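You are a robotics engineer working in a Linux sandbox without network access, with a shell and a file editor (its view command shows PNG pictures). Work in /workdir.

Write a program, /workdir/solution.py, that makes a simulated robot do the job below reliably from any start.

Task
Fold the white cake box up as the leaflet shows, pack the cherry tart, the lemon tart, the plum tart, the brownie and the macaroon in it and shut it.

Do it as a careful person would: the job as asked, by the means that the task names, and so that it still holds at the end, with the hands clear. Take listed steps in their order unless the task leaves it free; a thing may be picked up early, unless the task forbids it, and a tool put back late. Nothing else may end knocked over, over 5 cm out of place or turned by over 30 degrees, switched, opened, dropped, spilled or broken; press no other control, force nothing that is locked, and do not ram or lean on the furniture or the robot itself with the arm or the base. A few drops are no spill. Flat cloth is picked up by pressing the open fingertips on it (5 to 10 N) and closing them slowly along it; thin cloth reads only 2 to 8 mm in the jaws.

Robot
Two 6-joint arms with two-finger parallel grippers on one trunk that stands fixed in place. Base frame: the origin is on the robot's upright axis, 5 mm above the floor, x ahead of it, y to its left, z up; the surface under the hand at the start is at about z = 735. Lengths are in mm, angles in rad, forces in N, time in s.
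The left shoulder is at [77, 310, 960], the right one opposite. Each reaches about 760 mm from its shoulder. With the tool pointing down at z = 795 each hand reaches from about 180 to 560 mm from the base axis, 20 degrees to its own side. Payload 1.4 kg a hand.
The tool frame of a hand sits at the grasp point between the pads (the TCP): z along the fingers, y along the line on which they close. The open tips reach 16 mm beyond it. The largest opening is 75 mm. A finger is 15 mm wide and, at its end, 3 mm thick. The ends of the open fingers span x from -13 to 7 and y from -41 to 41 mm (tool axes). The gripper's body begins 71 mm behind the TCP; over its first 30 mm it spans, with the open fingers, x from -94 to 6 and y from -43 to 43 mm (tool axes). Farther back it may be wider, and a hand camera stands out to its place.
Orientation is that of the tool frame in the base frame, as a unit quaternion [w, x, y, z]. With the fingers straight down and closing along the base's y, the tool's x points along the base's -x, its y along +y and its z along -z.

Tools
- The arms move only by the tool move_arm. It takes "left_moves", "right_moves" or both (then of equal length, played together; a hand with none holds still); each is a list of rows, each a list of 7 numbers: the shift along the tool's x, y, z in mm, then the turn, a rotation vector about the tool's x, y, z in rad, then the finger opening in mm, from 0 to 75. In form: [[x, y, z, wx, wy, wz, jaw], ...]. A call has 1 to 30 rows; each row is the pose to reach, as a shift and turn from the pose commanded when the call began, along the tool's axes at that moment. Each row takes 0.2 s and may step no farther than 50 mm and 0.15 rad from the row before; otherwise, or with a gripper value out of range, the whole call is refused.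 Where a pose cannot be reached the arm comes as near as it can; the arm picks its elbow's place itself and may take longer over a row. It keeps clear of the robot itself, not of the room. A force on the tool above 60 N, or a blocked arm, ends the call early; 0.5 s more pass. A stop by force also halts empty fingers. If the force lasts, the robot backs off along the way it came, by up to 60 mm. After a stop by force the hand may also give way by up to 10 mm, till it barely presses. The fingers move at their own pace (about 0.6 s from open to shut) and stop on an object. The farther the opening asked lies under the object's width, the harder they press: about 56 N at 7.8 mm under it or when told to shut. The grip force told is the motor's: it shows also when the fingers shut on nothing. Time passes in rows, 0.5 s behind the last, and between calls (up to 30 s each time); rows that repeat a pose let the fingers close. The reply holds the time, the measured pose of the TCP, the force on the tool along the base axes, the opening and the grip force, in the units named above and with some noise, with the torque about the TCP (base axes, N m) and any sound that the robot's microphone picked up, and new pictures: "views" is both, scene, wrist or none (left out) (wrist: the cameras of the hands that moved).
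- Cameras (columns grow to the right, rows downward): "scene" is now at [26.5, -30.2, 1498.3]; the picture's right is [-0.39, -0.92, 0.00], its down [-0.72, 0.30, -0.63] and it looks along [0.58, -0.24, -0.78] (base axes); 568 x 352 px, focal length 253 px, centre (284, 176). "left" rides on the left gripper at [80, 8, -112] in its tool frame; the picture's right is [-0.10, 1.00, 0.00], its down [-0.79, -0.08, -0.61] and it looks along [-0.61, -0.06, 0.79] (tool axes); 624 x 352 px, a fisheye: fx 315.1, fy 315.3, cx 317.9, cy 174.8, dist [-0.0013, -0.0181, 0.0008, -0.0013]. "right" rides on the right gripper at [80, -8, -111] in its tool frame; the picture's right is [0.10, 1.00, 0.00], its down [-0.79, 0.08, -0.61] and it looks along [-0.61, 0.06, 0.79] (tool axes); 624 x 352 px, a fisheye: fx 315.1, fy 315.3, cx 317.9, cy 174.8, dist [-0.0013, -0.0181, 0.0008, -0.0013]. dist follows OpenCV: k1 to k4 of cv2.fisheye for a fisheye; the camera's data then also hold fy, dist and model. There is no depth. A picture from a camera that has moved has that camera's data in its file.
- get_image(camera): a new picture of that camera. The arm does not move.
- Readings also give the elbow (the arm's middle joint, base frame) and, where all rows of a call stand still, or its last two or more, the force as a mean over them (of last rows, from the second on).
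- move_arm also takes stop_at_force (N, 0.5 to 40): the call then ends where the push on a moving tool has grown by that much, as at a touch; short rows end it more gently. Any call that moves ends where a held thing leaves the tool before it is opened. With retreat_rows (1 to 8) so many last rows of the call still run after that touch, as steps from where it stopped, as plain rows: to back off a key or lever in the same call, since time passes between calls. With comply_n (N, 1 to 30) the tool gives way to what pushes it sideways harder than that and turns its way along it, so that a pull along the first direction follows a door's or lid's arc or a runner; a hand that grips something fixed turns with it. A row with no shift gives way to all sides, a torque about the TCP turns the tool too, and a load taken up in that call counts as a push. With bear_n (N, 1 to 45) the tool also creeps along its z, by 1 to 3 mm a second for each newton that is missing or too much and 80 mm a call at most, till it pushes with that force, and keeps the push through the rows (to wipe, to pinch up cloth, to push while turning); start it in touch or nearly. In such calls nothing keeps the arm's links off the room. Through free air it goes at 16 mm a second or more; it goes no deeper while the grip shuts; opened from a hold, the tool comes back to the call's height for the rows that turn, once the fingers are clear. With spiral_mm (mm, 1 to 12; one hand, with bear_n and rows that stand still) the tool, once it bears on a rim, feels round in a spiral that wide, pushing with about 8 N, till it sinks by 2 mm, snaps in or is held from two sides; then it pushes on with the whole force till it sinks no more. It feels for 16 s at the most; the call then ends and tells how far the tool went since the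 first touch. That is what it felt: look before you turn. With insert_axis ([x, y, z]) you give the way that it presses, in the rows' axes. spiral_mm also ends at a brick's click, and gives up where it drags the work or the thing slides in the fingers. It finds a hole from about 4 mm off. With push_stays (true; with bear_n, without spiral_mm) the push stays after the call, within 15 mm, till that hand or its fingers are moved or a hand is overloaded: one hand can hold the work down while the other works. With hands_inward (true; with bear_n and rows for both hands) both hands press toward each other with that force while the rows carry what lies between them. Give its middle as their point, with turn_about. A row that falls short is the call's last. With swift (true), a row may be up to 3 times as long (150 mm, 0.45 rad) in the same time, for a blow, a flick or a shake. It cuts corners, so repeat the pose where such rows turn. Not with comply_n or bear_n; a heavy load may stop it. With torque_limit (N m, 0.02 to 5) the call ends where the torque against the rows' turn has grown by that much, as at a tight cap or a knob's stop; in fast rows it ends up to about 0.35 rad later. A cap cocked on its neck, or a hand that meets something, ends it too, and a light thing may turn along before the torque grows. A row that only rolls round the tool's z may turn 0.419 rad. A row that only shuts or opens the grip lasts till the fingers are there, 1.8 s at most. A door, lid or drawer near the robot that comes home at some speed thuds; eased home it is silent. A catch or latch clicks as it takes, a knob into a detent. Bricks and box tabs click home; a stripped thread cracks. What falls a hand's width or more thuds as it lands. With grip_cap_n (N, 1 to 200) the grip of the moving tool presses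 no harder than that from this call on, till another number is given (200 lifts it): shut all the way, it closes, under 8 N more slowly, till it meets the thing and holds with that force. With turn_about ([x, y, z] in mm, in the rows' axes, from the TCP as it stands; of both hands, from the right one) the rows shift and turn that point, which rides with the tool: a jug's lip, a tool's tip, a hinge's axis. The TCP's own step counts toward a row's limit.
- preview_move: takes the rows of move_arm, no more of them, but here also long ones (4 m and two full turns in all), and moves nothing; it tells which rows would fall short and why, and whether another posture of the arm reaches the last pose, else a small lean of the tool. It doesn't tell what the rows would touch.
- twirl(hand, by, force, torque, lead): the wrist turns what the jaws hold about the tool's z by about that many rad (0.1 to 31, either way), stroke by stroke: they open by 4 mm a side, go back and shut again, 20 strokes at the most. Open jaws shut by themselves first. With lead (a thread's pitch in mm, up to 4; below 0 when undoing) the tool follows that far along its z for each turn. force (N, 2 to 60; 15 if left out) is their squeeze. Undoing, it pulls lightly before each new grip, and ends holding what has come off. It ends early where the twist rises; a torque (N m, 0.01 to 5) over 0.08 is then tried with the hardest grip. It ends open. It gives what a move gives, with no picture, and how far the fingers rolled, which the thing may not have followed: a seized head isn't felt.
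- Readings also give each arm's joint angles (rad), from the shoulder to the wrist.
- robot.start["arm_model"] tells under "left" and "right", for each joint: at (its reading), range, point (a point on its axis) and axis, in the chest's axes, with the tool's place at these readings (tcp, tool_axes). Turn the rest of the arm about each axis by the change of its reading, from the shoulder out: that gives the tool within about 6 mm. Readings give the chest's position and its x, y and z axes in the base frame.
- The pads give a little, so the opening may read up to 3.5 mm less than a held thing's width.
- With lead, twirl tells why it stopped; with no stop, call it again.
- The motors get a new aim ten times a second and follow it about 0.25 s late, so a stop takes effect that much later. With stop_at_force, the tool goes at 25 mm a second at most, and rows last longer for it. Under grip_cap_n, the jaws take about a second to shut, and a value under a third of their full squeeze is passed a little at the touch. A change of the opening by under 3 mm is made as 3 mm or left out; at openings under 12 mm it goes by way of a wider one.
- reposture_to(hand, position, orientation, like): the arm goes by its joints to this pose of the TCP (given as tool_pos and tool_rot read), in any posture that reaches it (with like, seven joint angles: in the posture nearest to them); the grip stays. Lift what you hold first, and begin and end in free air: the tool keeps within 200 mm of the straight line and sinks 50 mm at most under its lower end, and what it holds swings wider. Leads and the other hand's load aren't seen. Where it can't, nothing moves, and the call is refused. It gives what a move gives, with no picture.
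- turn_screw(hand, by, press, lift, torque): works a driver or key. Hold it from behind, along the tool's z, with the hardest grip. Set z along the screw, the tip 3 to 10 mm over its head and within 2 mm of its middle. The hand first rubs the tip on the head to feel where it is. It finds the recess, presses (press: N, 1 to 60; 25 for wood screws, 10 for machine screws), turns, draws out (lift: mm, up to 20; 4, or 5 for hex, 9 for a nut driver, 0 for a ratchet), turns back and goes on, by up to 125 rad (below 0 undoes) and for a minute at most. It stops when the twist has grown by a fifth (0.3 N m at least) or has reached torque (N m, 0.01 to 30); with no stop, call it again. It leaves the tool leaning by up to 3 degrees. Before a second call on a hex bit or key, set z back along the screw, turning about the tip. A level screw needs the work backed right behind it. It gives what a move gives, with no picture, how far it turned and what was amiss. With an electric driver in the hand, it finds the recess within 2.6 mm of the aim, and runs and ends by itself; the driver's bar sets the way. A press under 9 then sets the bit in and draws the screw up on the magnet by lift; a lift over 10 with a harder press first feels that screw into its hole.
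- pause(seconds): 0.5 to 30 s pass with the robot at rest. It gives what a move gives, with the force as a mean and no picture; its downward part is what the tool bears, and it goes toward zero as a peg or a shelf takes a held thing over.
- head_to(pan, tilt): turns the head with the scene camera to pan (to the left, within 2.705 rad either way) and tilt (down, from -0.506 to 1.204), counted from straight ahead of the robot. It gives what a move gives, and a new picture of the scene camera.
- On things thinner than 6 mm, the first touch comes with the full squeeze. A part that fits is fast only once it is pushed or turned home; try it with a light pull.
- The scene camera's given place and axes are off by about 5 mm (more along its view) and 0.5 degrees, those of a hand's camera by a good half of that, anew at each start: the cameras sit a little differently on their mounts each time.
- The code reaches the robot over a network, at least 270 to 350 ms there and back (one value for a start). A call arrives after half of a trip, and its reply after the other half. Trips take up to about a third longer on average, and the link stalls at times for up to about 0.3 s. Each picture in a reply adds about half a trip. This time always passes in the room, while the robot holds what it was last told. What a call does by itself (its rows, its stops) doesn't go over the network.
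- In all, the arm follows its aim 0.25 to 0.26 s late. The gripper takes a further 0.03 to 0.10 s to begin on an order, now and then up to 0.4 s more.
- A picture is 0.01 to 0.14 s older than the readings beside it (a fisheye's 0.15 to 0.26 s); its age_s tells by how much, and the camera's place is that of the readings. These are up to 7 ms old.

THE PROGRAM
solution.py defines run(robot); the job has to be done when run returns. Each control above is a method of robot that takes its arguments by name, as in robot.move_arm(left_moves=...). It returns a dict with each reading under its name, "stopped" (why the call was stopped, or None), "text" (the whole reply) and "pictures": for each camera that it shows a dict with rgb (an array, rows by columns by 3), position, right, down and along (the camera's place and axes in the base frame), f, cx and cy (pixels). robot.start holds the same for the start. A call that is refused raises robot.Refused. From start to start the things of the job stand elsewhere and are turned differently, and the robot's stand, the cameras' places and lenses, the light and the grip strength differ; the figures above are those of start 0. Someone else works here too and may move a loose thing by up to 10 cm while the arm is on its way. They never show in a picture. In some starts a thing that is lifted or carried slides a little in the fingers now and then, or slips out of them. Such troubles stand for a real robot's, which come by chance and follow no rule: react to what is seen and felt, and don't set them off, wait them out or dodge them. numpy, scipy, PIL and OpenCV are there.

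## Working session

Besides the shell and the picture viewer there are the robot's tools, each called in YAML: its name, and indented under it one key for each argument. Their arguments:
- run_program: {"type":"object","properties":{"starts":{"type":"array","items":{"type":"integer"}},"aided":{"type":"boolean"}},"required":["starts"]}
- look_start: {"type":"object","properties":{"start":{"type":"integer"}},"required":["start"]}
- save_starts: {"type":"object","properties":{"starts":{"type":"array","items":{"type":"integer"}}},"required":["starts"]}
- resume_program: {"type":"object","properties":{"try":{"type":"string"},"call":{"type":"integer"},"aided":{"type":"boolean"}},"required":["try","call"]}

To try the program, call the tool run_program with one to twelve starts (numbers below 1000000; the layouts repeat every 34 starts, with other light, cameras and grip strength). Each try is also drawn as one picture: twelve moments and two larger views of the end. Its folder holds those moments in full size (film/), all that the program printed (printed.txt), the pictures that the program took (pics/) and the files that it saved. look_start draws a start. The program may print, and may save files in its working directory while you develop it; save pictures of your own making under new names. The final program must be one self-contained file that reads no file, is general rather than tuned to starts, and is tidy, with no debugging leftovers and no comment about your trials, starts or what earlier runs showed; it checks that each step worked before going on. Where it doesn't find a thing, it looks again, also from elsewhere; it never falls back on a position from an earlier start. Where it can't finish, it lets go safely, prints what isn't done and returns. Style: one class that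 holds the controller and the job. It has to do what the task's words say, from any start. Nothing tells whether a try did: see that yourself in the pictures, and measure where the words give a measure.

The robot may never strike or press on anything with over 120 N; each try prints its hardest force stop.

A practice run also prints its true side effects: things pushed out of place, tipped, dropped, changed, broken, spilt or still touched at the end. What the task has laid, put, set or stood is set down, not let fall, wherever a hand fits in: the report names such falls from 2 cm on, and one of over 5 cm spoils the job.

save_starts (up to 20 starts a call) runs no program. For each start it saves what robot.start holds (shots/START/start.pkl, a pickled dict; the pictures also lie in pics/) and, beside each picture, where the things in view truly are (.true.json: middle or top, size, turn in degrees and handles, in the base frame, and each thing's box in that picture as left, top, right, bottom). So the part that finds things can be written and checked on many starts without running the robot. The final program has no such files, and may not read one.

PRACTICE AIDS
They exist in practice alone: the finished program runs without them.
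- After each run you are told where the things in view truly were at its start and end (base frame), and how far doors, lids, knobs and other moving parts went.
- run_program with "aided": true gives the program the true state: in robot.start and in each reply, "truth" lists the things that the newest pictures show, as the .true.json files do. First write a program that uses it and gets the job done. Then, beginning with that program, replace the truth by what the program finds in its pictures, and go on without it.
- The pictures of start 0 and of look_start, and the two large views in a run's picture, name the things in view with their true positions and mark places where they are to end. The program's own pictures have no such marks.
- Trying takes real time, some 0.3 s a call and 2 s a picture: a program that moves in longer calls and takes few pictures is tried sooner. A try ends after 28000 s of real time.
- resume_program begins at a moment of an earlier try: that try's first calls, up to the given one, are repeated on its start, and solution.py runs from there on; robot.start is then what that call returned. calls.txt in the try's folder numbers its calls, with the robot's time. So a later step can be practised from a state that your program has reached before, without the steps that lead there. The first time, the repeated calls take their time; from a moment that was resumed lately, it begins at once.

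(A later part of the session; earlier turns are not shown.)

```bash
cd /workdir; cat dev/p0_head.py; sed -n 1,260p dev/p4_fold.py
```

```text
"""Folds the cake box as its leaflet shows, packs the five pastries in it and shuts it.

Lengths are in mm and poses are 4x4 matrices. The box frame has its origin on the table under the
middle of the box's floor, u towards the box's right side, v towards its back and z up.
"""
import re
from collections import namedtuple
from contextlib import suppress
from functools import cache, partial
from itertools import product

import cv2
import numpy as np
from scipy.spatial import ConvexHull
from scipy.spatial.distance import cdist
from scipy.spatial.transform import Rotation

HANDS = ('left', 'right')
OTHER = {'left': 'right', 'right': 'left'}
UP = np.array([0., 0., 1.])


def rotation(vector):
    return cv2.Rodrigues(np.asarray(vector, float))[0]


def rotvec(matrix):
    return Rotation.from_matrix(matrix).as_rotvec()


def unit(v):
    v = np.asarray(v, float)
    return v / (np.linalg.norm(v, axis=-1, keepdims=True) + 1e-12)


def about(axis, degrees):
    return rotation(unit(axis) * np.radians(degrees))


def pose(R=np.eye(3), p=(0, 0, 0)):
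    M = np.eye(4)
    M[:3, :3], M[:3, 3] = R, p
    return M


def inverse(M):
    return pose(M[:3, :3].T, -M[:3, :3].T @ M[:3, 3])


def apply(M, points):
    return np.asarray(points, float) @ M[:3, :3].T + M[:3, 3]


def nudged(M, twist):
    """The pose shifted by twist[:3] and turned on the spot by twist[3:]."""
    return pose(rotation(twist[3:]) @ M[:3, :3], M[:3, 3] + twist[:3])


def gap(A, B):
    """The twist that nudges pose A into pose B."""
    return np.r_[B[:3, 3] - A[:3, 3], rotvec(B[:3, :3] @ A[:3, :3].T)]


def inside(polygon, points):
    a = np.asarray(polygon, float)
    b = np.roll(a, -1, 0)
    x, y = points[:, 0, None], points[:, 1, None]
    cross = (b[:, 0] - a[:, 0]) * (y - a[:, 1]) / (b[:, 1] - a[:, 1] + 1e-12) + a[:, 0]
    return (((a[:, 1] > y) != (b[:, 1] > y)) & (x < cross)).sum(1) % 2 == 1


def project(picture, points):
    """Pixels of points that are given in the camera's own frame."""
    x, y, z = points[..., 0], points[..., 1], points[..., 2]
    if picture.get('model') == 'fisheye':
        r = np.hypot(x, y) + 1e-9
        angle = np.arctan2(r, z)
        scale = angle * np.polyval([*picture['dist'][::-1], 1], np.minimum(angle, 1.4) ** 2) / r
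    else:
        scale = 1 / np.maximum(z, 1.)
    return np.stack([picture['cx'] + picture['f'] * scale * x,
                     picture['cy'] + picture.get('fy', picture['f']) * scale * y], -1)


def rays(picture, pixels):
    """Unit rays through pixels, in the camera's own frame."""
    pixels = np.asarray(pixels, float)
    x = (pixels[..., 0] - picture['cx']) / picture['f']
    y = (pixels[..., 1] - picture['cy']) / picture.get('fy', picture['f'])
    if picture.get('model') != 'fisheye':
        return unit(np.stack([x, y, np.ones_like(x)], -1))
    angle = r = np.hypot(x, y) + 1e-9
    for _ in range(6):
        angle = r / np.polyval([*picture['dist'][::-1], 1], angle ** 2)
    return np.stack([np.sin(angle) * x / r, np.sin(angle) * y / r, np.cos(angle)], -1)


def sample(image, pixels):
    pixels = np.asarray(pixels, np.float32)
    return cv2.remap(image, pixels[..., 0], pixels[..., 1], cv2.INTER_LINEAR, borderMode=cv2.BORDER_REPLICATE)


def corners(low, high):
    return np.array([[x, y, z] for x in (low[0], high[0]) for y in (low[1], high[1]) for z in (low[2], high[2])], float)


def filled(vertices):
    """Points along the edges of a convex body."""
    pairs = np.unique(np.sort(ConvexHull(vertices).simplices[:, [[0, 1], [1, 2], [2, 0]]].reshape(-1, 2)), axis=0)
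    return np.unique(np.vstack([np.linspace(a, b, int(np.linalg.norm(b - a) / 18) + 2) for a, b in vertices[pairs]]), axis=0)


def finer(path, parts):
    """The path with each leg cut into parts."""
    path = np.array(path, float)
    return np.vstack([path[:1], *np.linspace(path[:-1], path[1:], parts + 1, axis=1)[:, 1:]])


def polar(radius, degrees):
    return radius * np.array([np.cos(np.radians(degrees)), np.sin(np.radians(degrees))])


def wrapped(radians):
    return (radians + np.pi) % (2 * np.pi) - np.pi


# A grid of places (x, y) on and around the table, CELL apart.
CELL = 4.
GRID = np.stack(np.meshgrid(np.arange(0, 1100, CELL), np.arange(-900, 760, CELL), indexing='ij'), -1)


def cells(points):
    """Column and row of places in the grid."""
    return (np.asarray(points)[..., 1::-1] - GRID[0, 0, ::-1]) / CELL


def disc(radius):
    return cv2.getStructuringElement(cv2.MORPH_ELLIPSE, (2 * radius + 1,) * 2)


def grown(mask, radius):
    return cv2.dilate(mask.astype(np.uint8), disc(radius)) > 0


def opened(mask, radius):
    return grown(~grown(~mask, radius), radius)


def depth(mask):
    """For each cell of the grid how far it lies inside the mask."""
    inner, outer = (cv2.distanceTransform(part.astype(np.uint8), cv2.DIST_L2, 5) for part in (mask, ~mask))
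    return CELL * (inner - outer)


def largest_patch(mask):
    count, labels = cv2.connectedComponents(mask.astype(np.uint8))
    return mask & (labels == np.bincount(labels.ravel(), mask.ravel(), count).argmax())


def convex(mask):
    if not mask.any():
        return mask
    return cv2.fillConvexPoly(mask.astype(np.uint8), cv2.convexHull(np.argwhere(mask)[:, ::-1].astype(np.int32)), 1) > 0


def beyond_edge(score):
    """The cells beyond the straight line that cuts the most negative score off the near side of the grid."""
    def cut(degrees):
        steps = ((GRID @ polar(1, degrees) + 900) / CELL).astype(int)
        total = np.cumsum(np.bincount(steps.ravel(), score.ravel()))
        return total.min(), steps > total.argmin()

    return min(map(cut, range(-50, 51)), key=lambda option: option[0])[1]


def blank_panels():
    """name: (parent, point on the crease, direction away from the crease, outline), on the flat blank."""
    def both(half):
        return half + [(-u, v) for u, v in half[::-1]]

    panels = {
        'floor': (None, None, None, both([(96.5, -86.5), (96.5, 86.5)])),
        'front': ('floor', (0, -86.5), (0, -1), both([(97.7, -127.7), (97.7, -86.5)])),
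        'top': ('front', (0, -127.7), (0, -1), both([(93.7, -134.5), (93.7, -127.7)])),
        'inner': ('top', (0, -134.5), (0, -1), both([(37.5, -173.4), (37.5, -176.1), (72, -176.1), (72, -173.4),
                                                     (91.7, -173.4), (93, -134.5)])),
        'back': ('floor', (0, 86.5), (0, 1), both([(96.5, 86.5), (96.5, 127.5)])),
        'lid': ('back', (0, 127.5), (0, 1), both([(92.3, 127.5), (92.3, 290.5)])),
        'flap': ('lid', (0, 290.5), (0, 1), both([(86.2, 290.5), (75.2, 323.5)]))}
    for name, s in (('R', 1), ('L', -1)):
        def mirrored(points):
            return [(s * u, v) for u, v in points][::s]

        panels['side' + name] = ('floor', (s * 96.5, 0), (s, 0), mirrored(
            [(96.5, -83.2), (137.5, -83.2), (137.5, 83.2), (96.5, 83.2)]))
        panels['fear' + name] = ('side' + name, (s * 117, -83.2), (0, -1), mirrored(
            [(99.8, -135.3), (124.3, -135.3), (135.4, -117.5), (135.4, -83.2), (99.8, -83.2)]))
        panels['bear' + name] = ('side' + name, (s * 117, 83.2), (0, 1), mirrored(
            [(99.5, 83.2), (135.4, 83.2), (135.4, 112.7), (124.3, 130.8), (99.5, 130.8)]))
        panels['wing' + name] = ('lid', (s * 92.3, 209), (s, 0), mirrored(
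            [(92.3, 132), (102, 135.8), (111, 145.2), (118.3, 155.8), (124.8, 170), (124.8, 271), (92.3, 284)]))
    return panels


CARD = 3.
PANELS = blank_panels()
NAMES = list(PANELS)
LENGTH = {name: ((np.array(outline) - point) @ away).max() for name, (_, point, away, outline) in PANELS.items() if point}
LENGTH['inner'] = 39.
SLOTS = [[(s * 36.5, -77.6), (s * 72.8, -77.6), (s * 72.8, -81.4), (s * 36.5, -81.4)][::s] for s in (1, -1)]


def turned_body(*rings, sides=16):
    """Points round a body, from its rings (radius, height)."""
    return np.array([[*polar(radius, (k + .5) * 360 / sides), z] for radius, z in rings for k in range(sides)])


# For each pastry its width, the height at which to grip it, whether it is brittle, its body and the part of it
# that shows its own colour.
Pastry = namedtuple('Pastry', 'width waist brittle body face')
TART = Pastry(46, 10, False, turned_body((19, 0), (23, 20)), turned_body((17, 20)))
PASTRIES = {'cherry tart': TART, 'lemon tart': TART, 'plum tart': TART,
            'brownie': Pastry(40, 11, False, *[turned_body((28, 0), (28, 24), sides=4)] * 2),
            'macaroon': Pastry(42, 6, True, *[turned_body((20, 0), (21, 6), (18, 16), (10, 23), (1, 25))] * 2)}

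# The thickness of their board, the height at which they are carried, places (u, v) for them in the box, and the room there.
BOARD, CARRY = 12., 62.
BERTHS = [(-48, 41), (-48, -30), (48, 41), (48, -30), (0, 6), (0, 46), (0, -35), (-52, 6), (52, 6)]
UNDER_LID = [(-87, -73), (87, -73), (87, 88), (-87, 88)]

# A pastry farther than FAR from both shoulders is hard to reach; the board is then drawn nearer by NUDGE.
FAR, NUDGE = 670., np.array([-36., 0, 0])

# Colours against the white card's, as logarithms of red to green, green to blue and brightness: means and spreads.
COLOURS = {'cherry tart': ((1.1, 0, -1.2), (.3, .27, .35)),
           'lemon tart': ((.19, 1.2, -.5), (.06, .27, .35)),
           'plum tart': ((.48, -.4, -1.1), (.15, .25, .35)),
           'brownie': ((.25, .1, -1.15), (.05, .06, .35)),
           'macaroon': ((.13, .24, -.1), (.045, .05, .3)),
           'crust': ((.23, .48, -.4), (.05, .1, .35)),
           'board': ((.29, .33, -.75), (.055, .09, .35)),
           'table': ((-.25, .1, -.7), (.12, .08, .45)),
           'grey': ((0, 0, -.5), (.04, .05, .7))}
IN_GLARE = {'cherry tart': ('plum tart', 'brownie'), 'plum tart': ('brownie',), 'lemon tart': ('macaroon',)}

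# Weights for the logarithms of red, green and blue that tell the green table from all else.
GREEN = np.array([-.7, 1, -.3], np.float32)

# The right arm at zero angles, from the chest; the left one is its mirror image.
AXIS_POINTS = np.array([[60, -300, 0], [80, -300, 0], [80, -300, 264], [20, -300, 509], [20, -300, 583],
                        [20, -300, 583]], float)
AXES = np.array([[0, 0, 1], [0, 1, 0], [0, 1, 0], [0, 1, 0], [1, 0, 0], [0, 1, 0]], float)
TOOL = pose(about([1, 0, 0], -90), [64, -133.7, 583])
MIRROR = {'right': np.eye(4), 'left': np.diag([1., -1, 1, 1])}
SHOULDER = {hand: apply(MIRROR[hand], AXIS_POINTS[0]) for hand in HANDS}
SPAN = np.array([[-2.58, -1.53, .3, -1.535, .04, -2.055], [3.01, 2.05, 3.05, 1.535, 3.1, 2.055]])
STIFFNESS = np.array([68, 68, 68, 8.5, 8.5, 8.5]) * 1000
MOST_GIVE = .35
JOINT_LAG = np.array([.005, .011, .010, .008, .008, .008])

# In the tool frame: one finger with the jaws shut, the rest of the hand, and the end of the fingers.
FINGER = np.array([[6.5, 0, 16], [6.5, 2.5, 16], [-5.5, 0, 16], [-5.5, 2.5, 16], [7, 0, -66], [7, 25, -66],
                   [7, 25, -50], [7, 8, -12], [-56, 0, -36], [-56, 20, -40], [-94, 0, -55], [-94, 25, -55]], float)
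BODY = [corners((-94, -45, -100), (7, 45, -62)), corners((-78, -34, -190), (-10, 34, -100)),
        corners((-10, -22, -126), (95, 22, -98))]
FILLED = [filled(part) for part in [FINGER] + BODY]
TIP = np.array([.5, 0, 16])

# A waypoint: true pose, jaw opening, the push to exert there (force and moment) and speed in mm a second.
Way = namedtuple('Way', 'pose jaw push speed', defaults=(None, np.zeros(6), None))

# How a hand stands to a crease: which way round, where along it, and how far it leans to its camera's side.
Stance = namedtuple('Stance', 'hand flip along pitch')

# How a hand presses on the card: where in the box frame, with what heading, and how far it leans to its camera's side.
Hold = namedtuple('Hold', 'hand u v heading pitch')

# How a hand holds a pastry: the place of its foot, the way the fingers point, how far they lean and fall short of its middle,
# and the height at which they grip it.
Grasp = namedtuple('Grasp', 'x y z heading pitch short waist')

# A stroke presses this hard (N) and rolls the hand from HEEL to TILT. A crease keeps the share SET of what it was bent
# beyond FLEX. A flap counts as flat below FLAT, and its edge slides on a finger beyond STEEP (degrees).
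PRESS, HEEL, TILT, SET, FLEX, FLAT, STEEP = 24., -5.5, 32., .62, 14., 8., 96.

# One try after another to prise a flat flap up: the pinch, a gentle pinch, the most press and an inward shove (N).
PRISES = [(22, 9, 30, 0), (26.5, 11, 30, 0), (26.5, 13, 39, 3.5), (19, 15, 39, 0), (23, 17, 39, 3.5)]

# For each kind of flap the angle to bend it to, the angle at which it should rest afterwards, and the least that will do.
FOLDS = {'side': (163, 84, 75), 'top': (135, 52, 52), 'front': (84, 26, 26), 'wing': (165, 87, 83), 'flap': (112, 48, 48)}

# Angles and spreads of the creases that the locked front wall holds.
LOCKED = {'front': (89, 1), 'top': (88, 1), 'inner': (91, 1), 'sideR': (88.5, 1), 'sideL': (88.5, 1), 'fearR': (90, 1), 'fearL': (90, 1)}

# Angles from which to start looking for a panel that hangs on another one of unknown angle.
GUESSES = {'inner': (0, 30, 57, 99), 'lid': (0, 15, 30, 45, 60, 95)}

# Room to spare for a hand: no more than AMPLE is looked for, and with less than ENOUGH the box is moved.
AMPLE, ENOUGH = 20., 4.

# Where the hands wait, and the place of the box (x, y, yaw) at which both arms reach best round it.
PARKED = {hand: Way(pose(np.diag([-1., 1, -1]), [250, y, 1000]), 75.) for hand, y in zip(HANDS, (480, -480))}
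WORKPLACE = np.array([415, -75, np.radians(185)])

# A step of the job and the creases that it bends: plan() gives its room and how the hands stand, do() takes the latter.
Step = namedtuple('Step', 'what creases plan do')
TRIES = 4

# Layout of the filter's state: the box's pose, each arm's joint offsets and remaining pose error,
# the scene camera's pose error and the angles of the creases (degrees).
BOX, PLACE = slice(0, 6), [0, 1, 5]
OFFSETS = {'left': slice(6, 12), 'right': slice(18, 24)}
SLACK = {'left': slice(12, 18), 'right': slice(24, 30), 'scene': slice(30, 36)}
CREASE = {name: 35 + i for i, name in enumerate(NAMES) if i}
SLACK_SD = np.array([1.5, 1.5, 1.5, .006, .006, .006])


class Trouble(Exception):
    """A step that could not be done."""

    # ------------------------------------------------------------------ placing fingers at a crease

    def crease(self, name, along=0.):
        """A frame on the underside of a panel's crease: x along it, y away from the parent, z up from the parent."""
        parent, point, away, _ = PANELS[name]
        R = np.array([[away[1], -away[0], 0], [*away, 0], UP]).T
        return self.box() @ self.panel_poses()[parent] @ pose(R, [*point, 0]) @ pose(p=[along, 0, 0])

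    @staticmethod
    def fingertip(frame, stance, point, tilt, jaw, force=(0, 0), offset=0.):
        """The end of the fingers at a point (out, up) from a crease, exerting a force (out, up) there.

        The jaws close across the crease, and the tilt raises the outer finger. The offset tells how far
        outward from the middle of the jaws the point lies.
        """
        R = about([1, 0, 0], tilt)
        point, force = np.array([stance.along, *point]), frame[:3, 1:3] @ force
        M = (frame @ pose(R @ about([0, 1, 0], -stance.flip * stance.pitch), point + .1 * abs(stance.pitch) * R[:, 2])
             @ pose(np.diag([-stance.flip, stance.flip, -1.]), [0, -offset, 0]) @ pose(p=-TIP))
        return Way(M, float(np.clip(jaw, 0, 75)), np.r_[force, np.cross(apply(frame, point) - M[:3, 3], force)])

    def astride(self, frame, stance, inset, tilt, jaw, height=0., press=0., share=0., shove=0.):
        """The inner fingertip on the card inside a crease, the outer one beyond it, where it bears a share of the press."""
        way = self.fingertip(frame, stance, (-inset - 2.5, CARD + height), tilt, jaw, (-shove, -press), -jaw / 2 - 2.5)
        return way._replace(push=way.push - np.r_[0, 0, 0, share * press * jaw * frame[:3, 0]])

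    @staticmethod
    def stances(hands, alongs, pitches):
        """All stances of these kinds, those from early in each list first."""
        stances = [Stance(*kind) for kind in product(hands, (1, -1), alongs, pitches)]
        return sorted(stances, key=lambda s: 3 * hands.index(s.hand) + .7 * alongs.index(s.along) + 2 * pitches.index(s.pitch))

    def hover(self, hand, make, views='both'):
        """Brings a hand to the waypoint that make() gives and looks, till the box is seen to have stayed."""
        for _ in range(4):
            way = make()
            self.see(self.travel(hand, way.pose, way.jaw, hold=2, views=views, grip=200))
            if np.linalg.norm(gap(way.pose, make().pose) * [1, 1, .3, 100, 100, 100]) < 15:
                return
        raise Trouble('the box keeps moving')

    # ------------------------------------------------------------------ bending a flap against a braced finger

    def profile(self, name):
        """Length and angle of a flap out to the corner that a finger takes; how far out and up the flap reaches."""
        poses = self.panel_poses()
        to_crease = inverse(self.crease(name)) @ self.box()
        chain = {'top': ('top', 'inner'), 'front': ('front', 'top', 'inner')}.get(name, (name,))
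        ends = [apply(to_crease @ poses[part], [*(np.add(PANELS[part][1], LENGTH[part] * np.array(PANELS[part][2]))), CARD / 2])
                for part in chain]
        y, z = ends[int(name == 'top' or name == 'front' and self.angle(name) < FLAT)][1:] - [0, CARD / 2]
        return np.hypot(y, z), np.degrees(np.arctan2(z, y)), max(0., *(end[1] for end in ends)), max(end[2] for end in ends)

    @staticmethod
    def stroke(length, inset, start, target):
        """Tilts, jaw openings and flap angles of a stroke.

        The hand first rolls the flap up without sliding on its edge; if the flap is then steep enough
        to slide, the jaws close on to the target.
        """
        def edge(angle, tilt):
            """The opening at which the outer finger touches the flap, and how far up the finger its edge lies."""
            root = polar(CARD / 2, angle - 90 - tilt) + polar(inset + 2.5, -tilt) + polar(CARD / 2, -90 - tilt)
            end = root + polar(length, angle - tilt)
            at_tip = root[0] + (end[0] - root[0]) * np.clip(-root[1] / (end[1] - root[1] + 1e-9), 0, 1)
            return max(end[0], at_tip if angle > 90 else 0) - 2.5, end[1]

        first = -np.degrees(np.arctan2(CARD, length + inset + 6)) if start < FLAT else 0.
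        path, angle, grip = [], start, edge(start, first)[1]
        for tilt in np.linspace(first, TILT, 9):
            while angle < min(target, 88 + tilt) and edge(angle + .5, tilt)[1] <= grip:
                angle += .5
            path.append((tilt, edge(angle, tilt)[0], angle))
        if angle > STEEP:
            path += [(TILT, edge(step, TILT)[0], step) for step in np.linspace(angle, target, int(abs(target - angle) / 9) + 2)[1:]]
        return path

    def flap_stance(self, name):
        frame, points = self.crease(name), self.obstacles(box=False)

        def room(stance):
            at = partial(self.astride, frame, stance, 36)
            ways = [self.astride(frame, stance, 22, HEEL, 75, press=PRESS, share=.5), at(TILT, 18, press=PRESS),
                    at(TILT, 60, press=PRESS), at(0, 75, 90 if name == 'front' else 75)]
            least = self.room(stance.hand, ways, points)
            return least + 12 * (least > 8 and not stance.pitch)

        alongs = {'side': (0, -25, 25, -50, 50), 'wing': (0, -25, 25), 'flap': (0, -25, 25)}.get(name[:4], (0,))
        return self.roomiest(self.stances(('right', 'left'), alongs, (0, 12, 22)), room)

    def side_stance(self, pick):
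        """Of the sides still to be folded, the one that pick (max or min) takes by its room."""
        names = sorted(('sideR', 'sideL'), key=self.angle)
        plans = {name: self.flap_stance(name) for name in names[:1 + int(self.angle(names[1]) < 74)]}
        name = pick(sorted(plans, reverse=True), key=lambda each: min(plans[each][0], AMPLE))
        return plans[name][0], (name, plans[name][1])

    def level_on(self, hand, at, axis):
        """Rolls a pressing hand from its outer fingertip towards the inner one. Returns the tilt at which both bear."""
        most = -np.inf
        for tilt in np.arange(HEEL, 1.5, .7):
            moment = axis @ self.move(**{hand: [at(tilt)]})[hand + '_moment']
            most = max(most, moment)
            if moment < most - .6:
                return tilt - .35
        return HEEL + 1 if most < 0 else -2.

    def approach(self, name, stance, target):
        """Brings a hand over a flap. Returns the stroke to make and the maker of its waypoints."""
        def plan():
            length, start, extent, height = self.profile(name)
            inset = min(48. if name == 'front' else 36., 68 - extent)
            at = partial(self.astride, self.crease(name), stance, inset)
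            return at(0, 75, max(height + 20, 58)), self.stroke(length, inset, max(0., start), target + start - self.angle(name)), at

        off = np.linalg.norm(gap(self.goal[stance.hand].pose, plan()[0].pose) * [1, 1, .3, 100, 100, 100])
        if off > 25 or stance.hand in self.adrift:
            self.hover(stance.hand, lambda: plan()[0])
        return plan()

    def prise(self, name, stance, misses):
        """Lifts a flat flap by friction on its edge, with the outer fingertip starting on the table. Returns as bend does.

        The top of the front wall is pinched gently, or the crease next to it would bend in its stead.
        """
        def bearable(press):
            way = at(HEEL, 75, press=press, share=.5)
            return self.off_trunk(hand, way) > 2 and (press <= PRESS + 6 or self.give(hand, self.joints(hand), way.push)[1] < .19)

        above, ((_, width, start), *path), at = self.approach(name, stance, 90)
        hand, gentle, spare = stance.hand, name == 'top', at.args[2] - 10
        pinch, gentle_pinch, most, shove = PRISES[misses]
        press = next((press for press in np.arange(most - 6 * gentle, PRESS, -3) if bearable(press)), PRESS)
        pressing, shove = partial(at, jaw=75, press=press, share=.5), shove - 3 * self.slippery
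        self.move(**{hand: [above, at(HEEL, 75, 10), at(HEEL, 75, 2)._replace(speed=30), pressing(HEEL)]}, speed=100)
        first = self.level_on(hand, pressing, self.crease(name)[:3, 0])
        ways = [pressing(first + 6.5 * part, share=.5 - .2 * part, shove=shove * min(6 * part, 1))._replace(jaw=width - spare)
                for part in np.linspace(-.25, 1, 21).clip(0) ** 1.5]
        path = [point for point in path if first + 7 < point[0] and (gentle or point[0] < 17)]
        ways += [pressing(tilt, jaw=jaw, share=.35 * (1 - tilt / TILT), shove=shove)._replace(jaw=jaw - spare) for tilt, jaw, _ in path]
        self.move(**{hand: ways}, speed=20, grip=gentle_pinch if gentle else pinch)
        return path[-1][2] - start + self.angle(name), at

    def bend(self, name, stance, target):
        """One stroke on a flap that stands off the table; it stays held. Returns the angle planned and the maker of the waypoints."""
        above, ((_, width, start), *path), at = self.approach(name, stance, target)
        _, last_jaw, last_angle = path[-1]
        reached, low = last_angle - start + self.angle(name), name not in ('front', 'top') and start < 20
        through, spare = reached > target - 3, 9 + 9 * low
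        ways = [above._replace(speed=100), at(0, 75, 5)._replace(speed=100), at(0, 75, -1)._replace(speed=30), at(0, 75, press=PRESS),
                *[at(0, width, press=PRESS)._replace(jaw=width - spare)] * 5]
        for tilt, jaw, angle in path:
            pinch = jaw - spare * (angle < last_angle - 5 or not through)
            way = at(tilt, jaw, press=PRESS, shove=-1.5 * self.slippery)
            ways.append(way._replace(jaw=float(np.clip(pinch, last_jaw * through, 75))))
        self.move(**{stance.hand: ways}, speed=45 - 15 * low, hold=8 if through else 1, grip=8 if name == 'top' else 13 + 2 * low)
        return reached, at

    def unbend(self, hand, at, height):
        """Lets a bent flap go, rises and takes pictures."""
        jaw, tilt = self.reading[hand + '_gripper_width'], np.degrees(np.linalg.norm(gap(at(0, 75).pose, self.goal[hand].pose)[3:]))
        ways = [at(tilt - 4, min(jaw + 15, 75), press=PRESS), at(tilt / 2, min(max(jaw + 15, 65), 75), press=PRESS / 2),
                at(0, 75, press=8), at(0, 75, 3), at(0, 75, height)]
        return self.move(**{hand: ways}, speed=90, hold=2, grip=200, views='both')

    def fold_flap(self, name, stance):
        """Strokes a flap till it is seen to rest steeply enough. Once the card has slid on the table, the strokes hold it back."""
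        target, wanted, enough = FOLDS[name.rstrip('RL')]
        self.calibrate(stance.hand)
        self.park(OTHER[stance.hand])
        misses = 0
        for _ in range(18):
            before = self.angle(name)
            if before >= (enough if misses else wanted) or misses == len(PRISES):
                break
            if name != 'front' and before < FLAT + 9 * (misses > 0):
                reached, at = self.prise(name, stance, misses)
            else:
                reached, at = self.bend(name, stance, target)
            drift = gap(self.tool(stance.hand), self.goal[stance.hand].pose)[:3] @ self.crease(name)[:3, 1]
            self.slippery |= drift > 20 and not misses
            reply = self.unbend(stance.hand, at, 90 if name == 'front' else 65)
            self.loosen(**{name: (max(before, SET * (min(reached, 150) - FLEX)), 8)})
            self.see(reply, name, highest=self.angle(name) + 16)
            misses = (misses + 1) * (self.angle(name) < before + 2)
            if self.juts_out():
                break
        if self.angle(name) < enough:
            raise Trouble('a flap springs back too far')

    # ------------------------------------------------------------------ holding the card down

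    def holding(self, hold, height=0., press=0.):
        """Both open fingertips on the card, or at a height above it."""
        frame = self.box() @ pose(about(UP, hold.heading), [hold.u, hold.v, CARD])
        return self.fingertip(frame, Stance(hold.hand, -1, 0, hold.pitch), (0, height), 0, 75, (0, -press))

    def hold_down(self, hold):
        at = partial(self.holding, hold)
        self.hover(hold.hand, lambda: at(65))
        self.move(**{hold.hand: [at(65), at(6), at(-1)._replace(speed=30), at(0, PRESS)]}, speed=100, hold=1)

    def lift_off(self, hand):
        """Stops pressing, opens the jaws if they grip, and parks the hand."""
        way, width = self.goal[hand], self.reading[hand + '_gripper_width']
        jaw = min(width + 18, 75.) if width > 3 else way.jaw
        if way.push.any() or jaw > way.jaw + 3:
            self.move(**{hand: [way._replace(jaw=jaw), way._replace(jaw=jaw, push=way.push / 6), Way(way.pose, jaw)]}, hold=1)
        self.park(hand)

    # ------------------------------------------------------------------ the ears

    def ear_ways(self, name, stance):
        """The back of the inner finger hooks the ear round, the jaws pinch it to its side wall and let it go."""
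        side = PANELS[name][0]
        frame, sense = self.crease(side), -np.prod(np.sign(PANELS[name][1]))
        flare = LENGTH[side] * np.cos(np.radians(np.clip(self.angle(side), 75, 90)))

        def at(inner, outer, beyond, height=12):
            return self.astride(frame, stance._replace(along=sense * (83.2 + beyond)), inner, 0, inner + outer, height)

        pinch = 6.5 if name.startswith('bear') else 22.5
        end = 36 + .6 * stance.pitch if stance.flip == sense else 52 - .3 * stance.pitch
        path = finer([(-17 - flare, 29 + flare, end), (2 - flare, 10 + flare, end), (16, 10 + flare, end - 6),
                      (28, 10 + flare, end - 21), (33, 9 + flare, 5), (28, 4, -18), (pinch, 1.5, -28)], 3)
        away = finer([path[-1], (30, 2, -24), (52, 2, -20)], 3)
        return (at(*path[0], 62), [at(*point) for point in path],
                [at(*point) for point in away] + [at(52, 16, -20), at(52, 16, -20, 62), at(37, 38, 5, 75)])

    def ear_stances(self, name):
        """A stance at the ear for one hand, and a hold on the card for the other."""
        points, ways, holds = self.obstacles(box=False), {}, {}
        aside = -45 * np.sign(PANELS[name][1][0])
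        places = {'left': (-60, -115) if name.startswith('bear') else (-162,),
                  'right': (190,) if name.startswith('bear') else (60, 115)}
        for hand, heading in zip(HANDS, (-90, 90)):
            options = [Hold(hand, u, v, heading + turn, pitch)
                       for pitch, u, v, turn in product((38, 25), (0, aside), places[hand], (0, -30, 30)) if v > -160 or not turn]
            holds[OTHER[hand]] = options
        alone, chosen = {}, {}

        def hold_room(stance, hold):
            held = self.holding(hold, 0, PRESS)
            if hold not in alone:
                alone[hold] = self.room(hold.hand, [held, self.holding(hold, 65)], points)
            return min(alone[hold], self.room(stance.hand, ways[stance], points, held) - 8) if alone[hold] > 0 else alone[hold]

        def room(stance):
            above, sweep, away = self.ear_ways(name, stance)
            ways[stance] = [away[-3], away[-1], *sweep[::6], above]
            least = self.room(stance.hand, ways[stance], points)
            if least > 0:
                least, chosen[stance] = self.roomiest(holds[stance.hand], partial(hold_room, stance))
            return least

        least, stance = self.roomiest(self.stances(('right', 'left'), [0], (20, 30, 10)), room)
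        return least, (chosen.get(stance), stance)

    def fold_ear(self, name, choice):
```

```bash
cd /workdir/dev; cat e_var.py; echo ----; cat e_x.py | tail -12; echo ---; cat mk.sh; echo ---; cat dbg.py; echo ---; cat p8_job.py
```

```text
def trial(s,name,stance,P,dt,S,pinch,upto=14):
    h=stance.hand; L=LENGTH[name]
    above,((_,width,_),*_),at=s.approach(name,stance,90); F=inverse(s.crease(name))
    pr=partial(at,jaw=75,press=P,share=.5)
    s.move(**{h:[above,at(HEEL,75,10),at(HEEL,75,2)._replace(speed=30),pr(HEEL)]},speed=100)
    first=CakeBoxPacker.level_on(s,h,pr,s.crease(name)[:3,0])
    def state():
        r=s.reading; T=F@s.tool(h); w=r[h+'_gripper_width']; a,b=sorted(apply(T,TIP+[[0,w/2,0],[0,-w/2,0]])[:,1:].tolist())
        return dict(w=w,g=r[h+'_grasp_force'],dz=b[1]-a[1],out=b[0],F=(F[:3,:3]@r[h+'_ft_force'])[1:].round(),M=(F[:3,:3]@r[h+'_moment'])[0])
    jaw=width-at.args[2]+8; t0=first*75/width+dt
    s.move(**{h:[pr(t0,jaw=width,shove=S/2,share=.25)._replace(jaw=jaw)]},hold=5,grip=pinch); a=last=state(); tag='held'
    for t in np.arange(.7,upto+3,.9):
        s.move(**{h:[pr(t0+t,jaw=width,shove=S,share=0)._replace(jaw=jaw)]},slips=0); now=state()
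        if now['w']<jaw+2.5: tag='SLIP' if now['g']<3 else 'end'; break
        last=now
    reply=s.unbend(h,at,65); s.loosen(**{name:(0,4)}); CakeBoxPacker.see(s,reply,name,highest=25)
    s.say(name,short(stance),f"P{P} dt{dt} S{S} | lvl {first:.1f} w{a['w']:.0f} g{a['g']:.0f} M{a['M']:.1f} | {tag} a {np.degrees((last['dz']-a['dz'])/L):.0f} w{last['w']:.0f} g{last['g']:.0f} out {last['out']-L:.0f} F{last['F']} set {s.truth[name]['now']}")
def exp(s):
    s.park('left')
    for name,*v in TRIALS:
        if s.truth[name]['now']>2: continue
        room,stance=s.flap_stance(name)
        if room<0: s.say('no room',name); continue
        try: trial(s,name,stance,*v)
        except Trouble as t: s.say(name,v,str(t)[:120]); s.let_go(); s.look_again([name])
----
        last=now
    reply=s.unbend(h,at,65); s.loosen(**{name:(0,4)}); CakeBoxPacker.see(s,reply,name,highest=25)
    s.say(name,short(stance),f"P{P} dt{dt} S{S} | lvl {first:.1f} w{a['w']:.0f} g{a['g']:.0f} M{a['M']:.1f} | {tag} a {np.degrees((last['dz']-a['dz'])/L):.0f} w{last['w']:.0f} g{last['g']:.0f} out {last['out']-L:.0f} F{last['F']} set {s.truth[name]['now']}")
def exp(s):
    s.park('left')
    for name,*v in TRIALS:
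        if s.truth[name]['now']>2: continue
        room,stance=s.flap_stance(name)
        if room<0: s.say('no room',name); continue
        try: trial(s,name,stance,*v)
        except Trouble as t: s.say(name,v,str(t)[:120]); s.let_go(); s.look_again([name])
TRIALS=[('wingR',30,0,5,26),('wingR',30,-.7,5,26),('wingR',30,1.2,5,26),('wingR',30,0,9,26),('wingR',42,0,9,30),('wingR',52,0,11,34)]
---
#!/bin/bash
# mk.sh [expfile] [run folder, call number to resume after]
cd /workdir; cat dev/p[0-9]*_*.py dev/dbg.py > dev/lib.py; cat dev/lib.py ${1:-dev/exp.py} > solution.py
if [ -n "$2" ]; then python3 - "$2" "$3" >> solution.py <<'P'
import sys,pickle,base64,zlib
L=pickle.load(open(sys.argv[1]+'/log.pkl','rb')); e=[e for _,_,e in L if e and e['n']==int(sys.argv[2])+1][0]
print('STATE=%r'%base64.b64encode(zlib.compress(pickle.dumps(e['pre']))))
P
fi
python3 -c "import solution"
---
import pickle, time, sys, copy, traceback
np.set_printoptions(precision=1,suppress=True,linewidth=220)
TN={'right front ear':'fearR','left front ear':'fearL','right back ear':'bearR','left back ear':'bearL','right side':'sideR','left side':'sideL','front wall':'front','wall top':'top','inner wall':'inner','back wall':'back','lid':'lid','lid flap':'flap','right lid wing':'wingR','left lid wing':'wingL'}
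def FAKE(s): return type(s.robot).__name__=='Fake'
def short(c):
    if isinstance(c,Stance): return f'{c.hand[0]}{c.flip:+d}/{c.along:.0f}/{c.pitch}'
    if callable(c): return c.__name__[:5]
    if isinstance(c,(tuple,list)): return '('+' '.join(map(short,c))+')'
    return f'{c:.0f}' if isinstance(c,float) else str(c)
class Dev(CakeBoxPacker):
    def __init__(s,robot):
        s.log=[]; s.truth={}; s.tt={}; s.ncall=0; s.lines=[]; s.left=None
        super().__init__(robot)
        if 'STATE' in globals():
            import base64,zlib; st=pickle.loads(zlib.decompress(base64.b64decode(STATE))); s.__dict__.update(st); s.goal={h:Way(*g) for h,g in s.goal.items()}; s.reading.update(robot.start if not FAKE(s) else {})
        s.rims=s.rim_points(s.clicks>1); s.note(robot.start); s.log.append(('start',robot.start,None))
    def say(s,*a):
        s.lines.append(f'{s.ncall:3d} '+' '.join(map(str,a)))
    def state(s):
        d={k:copy.deepcopy(v) if k not in('table','free','scenery','board') else v for k,v in s.__dict__.items() if k not in('robot','log','rims','skin','hulls','goal','reading','lines') and not callable(v)}
        d['goal']={h:tuple(g) for h,g in s.goal.items()}; d['reading']={k:v for k,v in s.reading.items() if k not in('pictures','truth','text')}; return d
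    def note(s,r):
        for t in r.get('truth',[]):
            n=t['name'].replace('white cake box ',''); n=TN.get(n,n); s.truth[n]=t; s.tt[n]=s.ncall
    def call(s,name,**a):
        pre=s.state(); r=super().call(name,**a); s.ncall+=1; s.note(r)
        stack=[f.name for f in traceback.extract_stack()[:-1] if f.name not in('move','call','travel','<lambda>')]
        s.log.append((name,r,dict(pre=pre,n=s.ncall,args=a,tag='/'.join(stack[-3:]))))
        for l in r['text'].split('\n'):
            if ('reach' in l or 'heard' in l) and not r['stopped']: s.say('!!',l[:150],stack[-1])
        if r['stopped']: s.say('!!',r['stopped'][:75],stack[-1])
        return r
    def errors(s):
        b=s.truth.get('white cake box'); out=''
        if s.tt.get('white cake box')==s.ncall:
            e=s.x[:3]+[0,0,1.5]-b['centre']; y=np.degrees(wrapped(s.x[5]-np.radians(b['yaw'])))
            if abs(e).max()>4.5 or abs(y)>1.5 or b['tilt']: out+=f" ERR box{e} {y:.1f} t{b['tilt']}"
        for n in NAMES[1:]:
            if s.tt.get(n)==s.ncall and abs(s.truth[n]['now']-s.angle(n))>(5 if n not in('top','inner') else 8): out+=f" ERR {n} {s.angle(n):.0f}/{s.truth[n]['now']:.0f}"
        return out
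    def see(s,reply,*changed,**kw):
        if FAKE(s):
            if s.angle('inner')>70: s.clicks=2
            if changed in(('back','lid'),('lid',)): s.loosen(back=(88,1),lid=(93,1))
            if changed==('lid','flap') and s.angle('lid')>70: s.loosen(flap=(90,1))
            return np.ones((2,len(NAMES)))*30
        s.log[-1][2]['see']=(s.x.copy(),s.P.copy(),changed,dict(s.mount)); was=s.x[PLACE]
        t=super().see(reply,*changed,**kw); d=s.x[PLACE]-was; d[2]=np.degrees(d[2]); e=s.errors(); q=t[0].sum()/t[1].sum()
        if changed or e or q<.72 or abs(d).max()>5: s.say('  see',f'{q:.2f}',*(f'{n}={s.angle(n):.0f}' for n in changed),f'moved {d}' if abs(d).max()>3 else '',e)
        return t
    def bend(s,name,st,*a):
        r=super().bend(name,st,*a); s.say(f"  bend {name} plan {r[0]:.0f} jaw {s.goal[st.hand].jaw:.0f} w {s.reading[st.hand+'_gripper_width']:.0f} g {s.reading[st.hand+'_grasp_force']}"); return r
    def prise(s,name,st,*a):
        r=super().prise(name,st,*a); s.say(f"  bend {name} plan {r[0]:.0f} lift {s.reading[st.hand+'_gripper_width']:.0f} {s.reading[st.hand+'_grasp_force']}"); return r
    def unbend(s,h,*a):
        d=gap(s.tool(h),s.goal[h].pose)[:3]@a[0].args[0][:3,1]; abs(d)>12 and s.say(f'  drift {d:.0f}'); return super().unbend(h,*a)
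    def level_on(s,h,make,axis):
        n=len(s.log); t=super().level_on(h,make,axis); s.say(f'  level {t:.1f} P{-make(0).push[2]:.0f}'+'*'*int(s.slippery),','.join(f"{10*axis@r[h+'_moment']:.0f}" for _,r,_ in s.log[n:])); return t
    def find_fingertips(s,h,p):
        ok=super().find_fingertips(h,p); s.say('  tips',h,ok,s.mount[h]); return ok
    def make_room(s,steps):
        s.left=len(steps); t=time.process_time(); c=super().make_room(steps); s.say(steps[0].what.upper(),short(c),f'room {steps[0].plan()[0]:.0f} cpu {time.process_time()-t:.0f}'); return c
    def slide(s,target):
        s.say('SLIDE',s.x[PLACE]*[1,1,57.3],'->',target*[1,1,57.3]); super().slide(target)
    def drag(s,step):
        a=s.x[PLACE]; super().drag(step); s.say('DRAG',a*[1,1,57.3],'->',s.x[PLACE]*[1,1,57.3])
    def draw_board(s):
        if s.left: return
        a=GRID[s.board].mean(0); n=s.ncall; super().draw_board(); s.ncall>n and s.say('BOARD',a,'->',GRID[s.board].mean(0))
    def close_on(s,h,kind,way):
        n=s.ncall; super().close_on(h,kind,way); s.say('  grip',s.ncall-n,f'{s.goal[h].jaw:.1f}',s.reading[h+'_gripper_width'],s.reading[h+'_grasp_force'])
    def slide_grip(s,path):
        g,p=super().slide_grip(path); len(path)>2 and s.say('  grip',short(g),len(p),'of',len(path)); return g,p
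    def failed(s,step,t):
        s.say('FAIL',str(t)[:110],[f'{f.name}:{f.lineno}' for f in traceback.extract_tb(t.__traceback__)][1:]); s.let_go()
    def note_pastry(s,kind,place):
        super().note_pastry(kind,place); t=s.truth.get(kind)
        if t and s.tt[kind]==s.ncall and not FAKE(s) and s.ncall>8:
            e=place-[*t['centre'][:2],t['foot_top_z'][0],t['yaw']]; e[3]=(e[3]+45)%90-45 if kind=='brownie' else 0
            if abs(e[:3]).max()>18 or traceback.extract_stack()[-2].name=='find_near': s.say('  ',kind,'in' if kind in s.packed else 'at',place[:2].round(),'err',e.round(),'tilt',t['tilt'])
    def find_near(s,hand,reply,kind,place):
        if FAKE(s): return s.note_pastry(kind,place)
        super().find_near(hand,reply,kind,place)
    def find_pastries(s,view):
        if not(FAKE(s) and s.ncall>4): super().find_pastries(view)
    def survey(s):
        if 'STATE' not in globals(): super().survey()
    def steps(s): return super().steps()[-(s.left or 99):]
    def overlay(s,name,pic,x=None,k=2):
        x=s.x if x is None else x; mask=s.hidden(name,pic)
        im=cv2.resize(pic['rgb'],None,fx=k,fy=k,interpolation=cv2.INTER_CUBIC)
        cs,_=cv2.findContours(cv2.resize(mask.astype(np.uint8),None,fx=k,fy=k),cv2.RETR_LIST,cv2.CHAIN_APPROX_NONE); cv2.drawContours(im,cs,-1,(0,0,255),1)
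        idx,P,uv,n,w=s.view_of_rims(name,pic,mask,x)
        if len(idx):
            way,st=s.edges_near(s.whiteness(pic),mask,uv,n,3)
            for p,g in zip(uv,(st>.2)&(abs(way)<1.5)): cv2.circle(im,tuple(int(v) for v in (p+.5)*k),1,(0,255,0) if g else (255,0,0),-1)
        return im
    def save(s):
        open('notes.txt','w').write('\n'.join(s.lines)+'\n')
        if not FAKE(s): s.log.append(('end',{},dict(pre=s.state(),n=s.ncall+1))); pickle.dump(s.log,open('log.pkl','wb'))
def run(robot):
    s=getattr(robot,'Dev',Dev)(robot) if type(robot).__name__=='Fake' else Dev(robot)
    try: exp(s)
    except Exception as e: s.say('EXC',repr(e),[f'{f.name}:{f.lineno}' for f in traceback.extract_tb(e.__traceback__)][2:])
    s.say('END t',round(s.reading['t']),'cpu',round(time.process_time())); s.save(); return s
WATCH=('front','top','inner','fearR','fearL','sideR','sideL')
def rep(s,h,cr,*names):
    if FAKE(s) or not s.truth: return
    F=inverse(s.crease(cr)); T=F@s.tool(h); r=s.reading; w=r[h+'_gripper_width']; j=w/2+1.2
    s.say(sorted(apply(T,TIP+[[0,j,0],[0,-j,0]])[:,1:].round().astype(int).tolist()),round(np.degrees(np.arctan2(T[1,2],-T[2,2]))),'F',(F[:3,:3]@r[h+'_ft_force']).round(),'w',w,'g',r[h+'_grasp_force'],[round(s.truth[k]['now']) if s.tt.get(k)==s.ncall else '-' for k in names],s.truth['white cake box']['centre'],s.truth['white cake box']['tilt'],tab(s) if 'inner' in names else '')
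def tab(s):
    a=np.radians(np.cumsum([s.truth[k]['now'] for k in WATCH[:3]])); L=np.array([41.2,6.8,41.7]); return f'tab {-86.5-L@np.cos(a):.1f}/{1.5+L@np.sin(a):.1f}'
---

    # ------------------------------------------------------------------ the job

    def steps(self):
        def flap(what, name):
            return Step(what, [name], partial(self.flap_stance, name), partial(self.fold_flap, name))

        def ear(what, name):
            return Step(f'fold the {what} ear in', [PANELS[name][0], name], partial(self.ear_stances, name), partial(self.fold_ear, name))

        def side(what, pick):
            return Step(what, ['sideR', 'sideL'], partial(self.side_stance, pick), lambda choice: self.fold_flap(*choice))

        return [side('fold one side up', max), side('fold the other side up', min),
                ear('right back', 'bearR'), ear('left back', 'bearL'), ear('right front', 'fearR'), ear('left front', 'fearL'),
                flap('crease the top of the front wall', 'top'), flap('fold the front wall up', 'front'),
                Step('roll the inner wall over and lock its tabs', ['front', 'inner'], self.roll_stances, self.double_wall),
                flap('fold the right wing in', 'wingR'), flap('fold the left wing in', 'wingL'), flap('fold the flap in', 'flap'),
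                Step('fold the back wall up', ['back'], self.raise_stances, self.raise_back),
                Step('bring the box to where it can be shut', [], self.shut_stances, lambda _: None),
                *(Step(f'pack the {kind}', [], partial(self.pack_stances, kind), partial(self.pack, kind)) for kind in PASTRIES),
                Step('shut the lid', ['back', 'lid', 'flap'], self.shut_stances, self.shut)]

    def let_go(self):
        """Takes both hands off the work and parks them. Returns those that could not be parked."""
        hands = sorted(HANDS, key=lambda each: np.linalg.norm(self.goal[each].push[:3]))
        for hand in hands * 3:
            if hand in hands:
                with suppress(Trouble, self.robot.Refused):
                    self.lift_off(hand)
                    hands.remove(hand)
        return hands

    def look_again(self, creases):
        """Finds how the box is after a failure: from the head while no arm hides it, then from one hand after the other."""
        with suppress(Trouble):
            self.see(self.call('get_image', camera='scene'), *creases)
        for hand in sorted(self.calibrated or ['right'], reverse=self.failures % 2):
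            with suppress(Trouble):
                return self.see(self.travel(hand, self.vantage(hand, self.x[:3], 290), 75., hold=2, views='both'), *creases)
            self.park(hand)
        raise Trouble('the box is not seen as it should be')

    def attempt(self, steps):
        """Does the first of the steps, with further tries if it fails. Tells whether it is done."""
        for self.failures in range(TRIES):
            try:
                if self.failures:
                    self.look_again(steps[0].creases)
                steps[0].do(self.make_room(steps))
                return True
            except (Trouble, self.robot.Refused) as trouble:
                self.failed(steps[0].what, trouble)
        return False

    def failed(self, what, trouble):
        print(f'A try to {what} failed: {trouble}.')
        self.let_go()

    def work(self):
        try:
            self.survey()
        except (Trouble, self.robot.Refused) as trouble:
            print(f'Nothing is done: {trouble}.')
        else:
            try:
                self.draw_board()
            except (Trouble, self.robot.Refused) as trouble:
                self.failed('draw the board nearer', trouble)
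            steps = self.steps()
            while steps and self.attempt(steps):
                steps.pop(0)
            print(f'Not done: {", ".join(step.what for step in steps)}.' if steps else 'The box is folded, packed and shut.')
        for hand in self.let_go():
            print(f'The {hand} hand could not be parked.')
```

```bash
cd /workdir/dev; cp e_var.py e_x.py; echo "TRIALS=[('sideR',30,0,5,26),('sideR',30,-.7,5,26),('sideR',30,1.2,5,26),('sideR',30,0,9,26),('sideR',42,0,9,30),('sideR',50,0,11,34)]" >> e_x.py; ./mk.sh dev/e_x.py runs/155_start50 11; ./nt.sh 155_50 0 130 | cut -c1-150 | head -50
```

```text
 3 tips right True [2.1 -0.6 0.8]
 3 see 0.98 moved [-4.7 -0.3 0.2] 
 6 tips left True [0.3 1.3 -2.6]
 6 see 0.99 moved [5.1 -4.2 -0.5] 
 11 see 0.98 moved [-4.8 5.4 -0.9] 
 11 DRAG [499.7 -30.3 181.3] -> [476.4 -140.3 180.6]
 11 FOLD ONE SIDE UP (sideR r+1/50/22) room 6 cpu 8
 19 level -2.3 P30 9,10,10,8,5,-5
 20 bend sideR plan 29 lift 47 0.0
 20 drift -13
 21 see 0.98 sideR=0 
 27 level -3.0 P30 12,10,9,9,4
 28 bend sideR plan 29 lift 48 0.0
 28 drift -17
 29 see 0.98 sideR=0 
 36 level -2.3 P33 12,11,11,10,6,-5
 37 bend sideR plan 29 lift 50 0.1
 38 see 0.97 sideR=1 
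 45 level -2.3 P33 11,11,10,10,6,-5
 46 bend sideR plan 30 lift 48 0.1
 47 see 0.97 sideR=0 
 53 level -3.0 P33 11,12,10,9,2
 54 bend sideR plan 29 lift 50 0.0
 54 drift -13
 55 see 0.98 sideR=1 
 55 FAIL a flap springs back too far ['<lambda>:2126', 'fold_flap:1229']
 59 see 0.99 moved [5.7 -12.7 1.5] 
 59 DRAG [476.6 -134.3 180.7] -> [434.7 57.5 182.2]
 59 FOLD THE OTHER SIDE UP (sideL l+1/-50/22) room 12 cpu 5
 67 level -3.0 P30 18,17,16,13,-5
 68 bend sideL plan 29 lift 50 0.0
 69 see 0.98 sideL=0 moved [3.1 -0.8 -0.2] 
 75 level -3.0 P30 17,16,16,15,-5
 76 bend sideL plan 29 lift 50 0.1
 77 see 0.98 sideL=1 moved [3.8 -0.1 -0.1] 
 83 level -3.0 P30 17,16,16,12,-5
 84 bend sideL plan 30 lift 49 0.0
 85 see 0.99 sideL=1 
 89 level -4.4 P30 17,16,-1
 90 bend sideL plan 30 lift 50 0.0
 90 drift -12
 91 see 0.98 sideL=3 moved [5.5 -0.2 0. ] 
 91 FAIL the left arm cannot reach a pose ['<lambda>:2126', 'fold_flap:1217', 'prise:2243', 'prise:1175', 'move:458', 'aims:437']
 92 CREASE THE TOP OF THE FRONT WALL l+1/0/22 room 18 cpu 0
100 level -2.3 P24 9,8,8,7,7,-1
102 bend top plan 51 lift 49 0.1
103 see 0.99 top=0 
110 level -2.3 P24 10,9,8,6,6,1
112 bend top plan 52 lift 49 2.7
113 see 0.96 top=18 ERR top 18/10
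```

resume_program:
  try: "155_start50"
  call: 11
  aided: true

```text
start 50: the program ran to its end; ended at 136 s after 41 calls; force stops 0; side effects: none; picture: runs/157_start50/film.png
truly, at the start (base frame, mm): white cake box middle [495.0, -22.0, 750.0], turned -178.0 degrees; cherry tart middle [531.0, 290.0, 771.0], turned -25.0 degrees; white cake box inside top [495.0, -24.0, 751.0], turned -178.0 degrees; lemon tart middle [459.0, 325.0, 771.0], turned 12.0 degrees; plum tart middle [388.0, 360.0, 771.0], turned 49.0 degrees; brownie middle [532.0, 373.0, 772.0], turned -17.0 degrees; macaroon middle [451.0, 412.0, 773.0], turned -25.0 degrees; white cake box right side middle [378.0, -26.0, 750.0], turned to 0.0 degrees (shut 90.0, open 0.0); white cake box right front ear middle [374.0, 83.0, 750.0], turned to 0.0 degrees (shut 90.0, open 0.0); white cake box right back ear middle [382.0, -133.0, 750.0], turned to 0.0 degrees (shut 90.0, open 0.0); white cake box front wall middle [491.0, 85.0, 750.0], turned to -0.0 degrees (shut 90.0, open 0.0); white cake box wall top middle [490.0, 109.0, 750.0], turned to -0.0 degrees (shut 90.0, open 0.0); white cake box inner wall middle [489.0, 132.0, 750.0], turned to 0.0 degrees (shut 90.0, open 0.0); cooling board middle [475.0, 359.0, 754.0], turned 65.0 degrees; white cake box back wall middle [499.0, -129.0, 750.0], turned to -0.0 degrees (shut 90.0, open 0.0); white cake box right lid wing middle [395.0, -238.0, 750.0], turned to 0.0 degrees (shut 90.0, open 0.0)
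truly, at the end (base frame, mm): white cake box middle [503.0, -134.0, 750.0], turned 179.0 degrees; cherry tart middle [531.0, 290.0, 771.0], turned -25.0 degrees; white cake box inside top [503.0, -136.0, 752.0], turned 179.0 degrees; lemon tart middle [459.0, 325.0, 771.0], turned 12.0 degrees; plum tart middle [388.0, 360.0, 771.0], turned 49.0 degrees; brownie middle [532.0, 373.0, 772.0], turned -17.0 degrees; macaroon middle [451.0, 412.0, 773.0], turned -25.0 degrees; white cake box right side middle [386.0, -133.0, 750.0], turned to 0.0 degrees (shut 90.0, open 0.0); white cake box right front ear middle [388.0, -24.0, 750.0], turned to 0.0 degrees (shut 90.0, open 0.0); white cake box front wall middle [505.0, -27.0, 750.0], turned to 0.1 degrees (shut 90.0, open 0.0); white cake box right back ear middle [385.0, -239.0, 750.0], turned to 0.1 degrees (shut 90.0, open 0.0); white cake box wall top middle [505.0, -3.0, 750.0], turned to -0.0 degrees (shut 90.0, open 0.0); white cake box inner wall middle [506.0, 20.0, 750.0], turned to -0.0 degrees (shut 90.0, open 0.0); white cake box back wall middle [502.0, -242.0, 750.0], turned to -0.0 degrees (shut 90.0, open 0.0); white cake box left side middle [621.0, -136.0, 750.0], turned to 0.1 degrees (shut 90.0, open 0.0); white cake box left front ear middle [622.0, -27.0, 750.0], turned to 0.0 degrees (shut 90.0, open 0.0)
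truly, parts that move: white cake box right side turns from 90 (shut) to 0 (open) degrees: 0 at the start, 0 to 6.6 on the way, 0 at the end; white cake box right front ear turns from 90 (shut) to 0 (open) degrees: 0 at the start, 0 to 0 on the way, 0 at the end; white cake box right back ear turns from 90 (shut) to 0 (open) degrees: 0 at the start, 0 to 0.1 on the way, 0.1 at the end; white cake box front wall turns from 90 (shut) to 0 (open) degrees: -0 at the start, -0 to 0.2 on the way, 0.1 at the end; white cake box wall top turns from 90 (shut) to 0 (open) degrees: -0 at the start, -0 to -0 on the way, -0 at the end; white cake box inner wall turns from 90 (shut) to 0 (open) degrees: 0 at the start, 0 to 0 on the way, -0 at the end; white cake box back wall turns from 90 (shut) to 0 (open) degrees: -0 at the start, -0 to -0 on the way, -0 at the end; white cake box right lid wing turns from 90 (shut) to 0 (open) degrees: 0 at the start, 0 to 0 on the way, 0 at the end
```

```bash
cd /workdir; cat runs/157*/notes.txt | cut -c1-220
```

```text
 12   see 0.97   ERR box[ 0.2 -6.1  0.3] -0.7 t0
 20   drift -18
 21 sideR r+1/50/22 P30 dt0 S5 | lvl -3.0 w57 g16 M-0.9 | end a 0 w57 g16 out 12 F[ 3. 30.] set 1.1
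 33   drift -17
 34 sideR r+1/50/22 P30 dt-0.7 S5 | lvl -2.3 w58 g15 M-1.0 | end a 4 w52 g14 out 10 F[ 5. 29.] set 0.4
 42   drift -18
 43 sideR r+1/50/22 P30 dt1.2 S5 | lvl -3.0 w57 g16 M-1.0 | end a 0 w57 g16 out 12 F[ 5. 31.] set 0.8
 52 sideR r+1/50/22 P30 dt0 S9 | lvl -3.0 w58 g17 M-0.9 | end a 0 w58 g17 out 11 F[ 3. 31.] set 0.0
 52 no room sideR
 52 no room sideR
 52 END t 136 cpu 2
```

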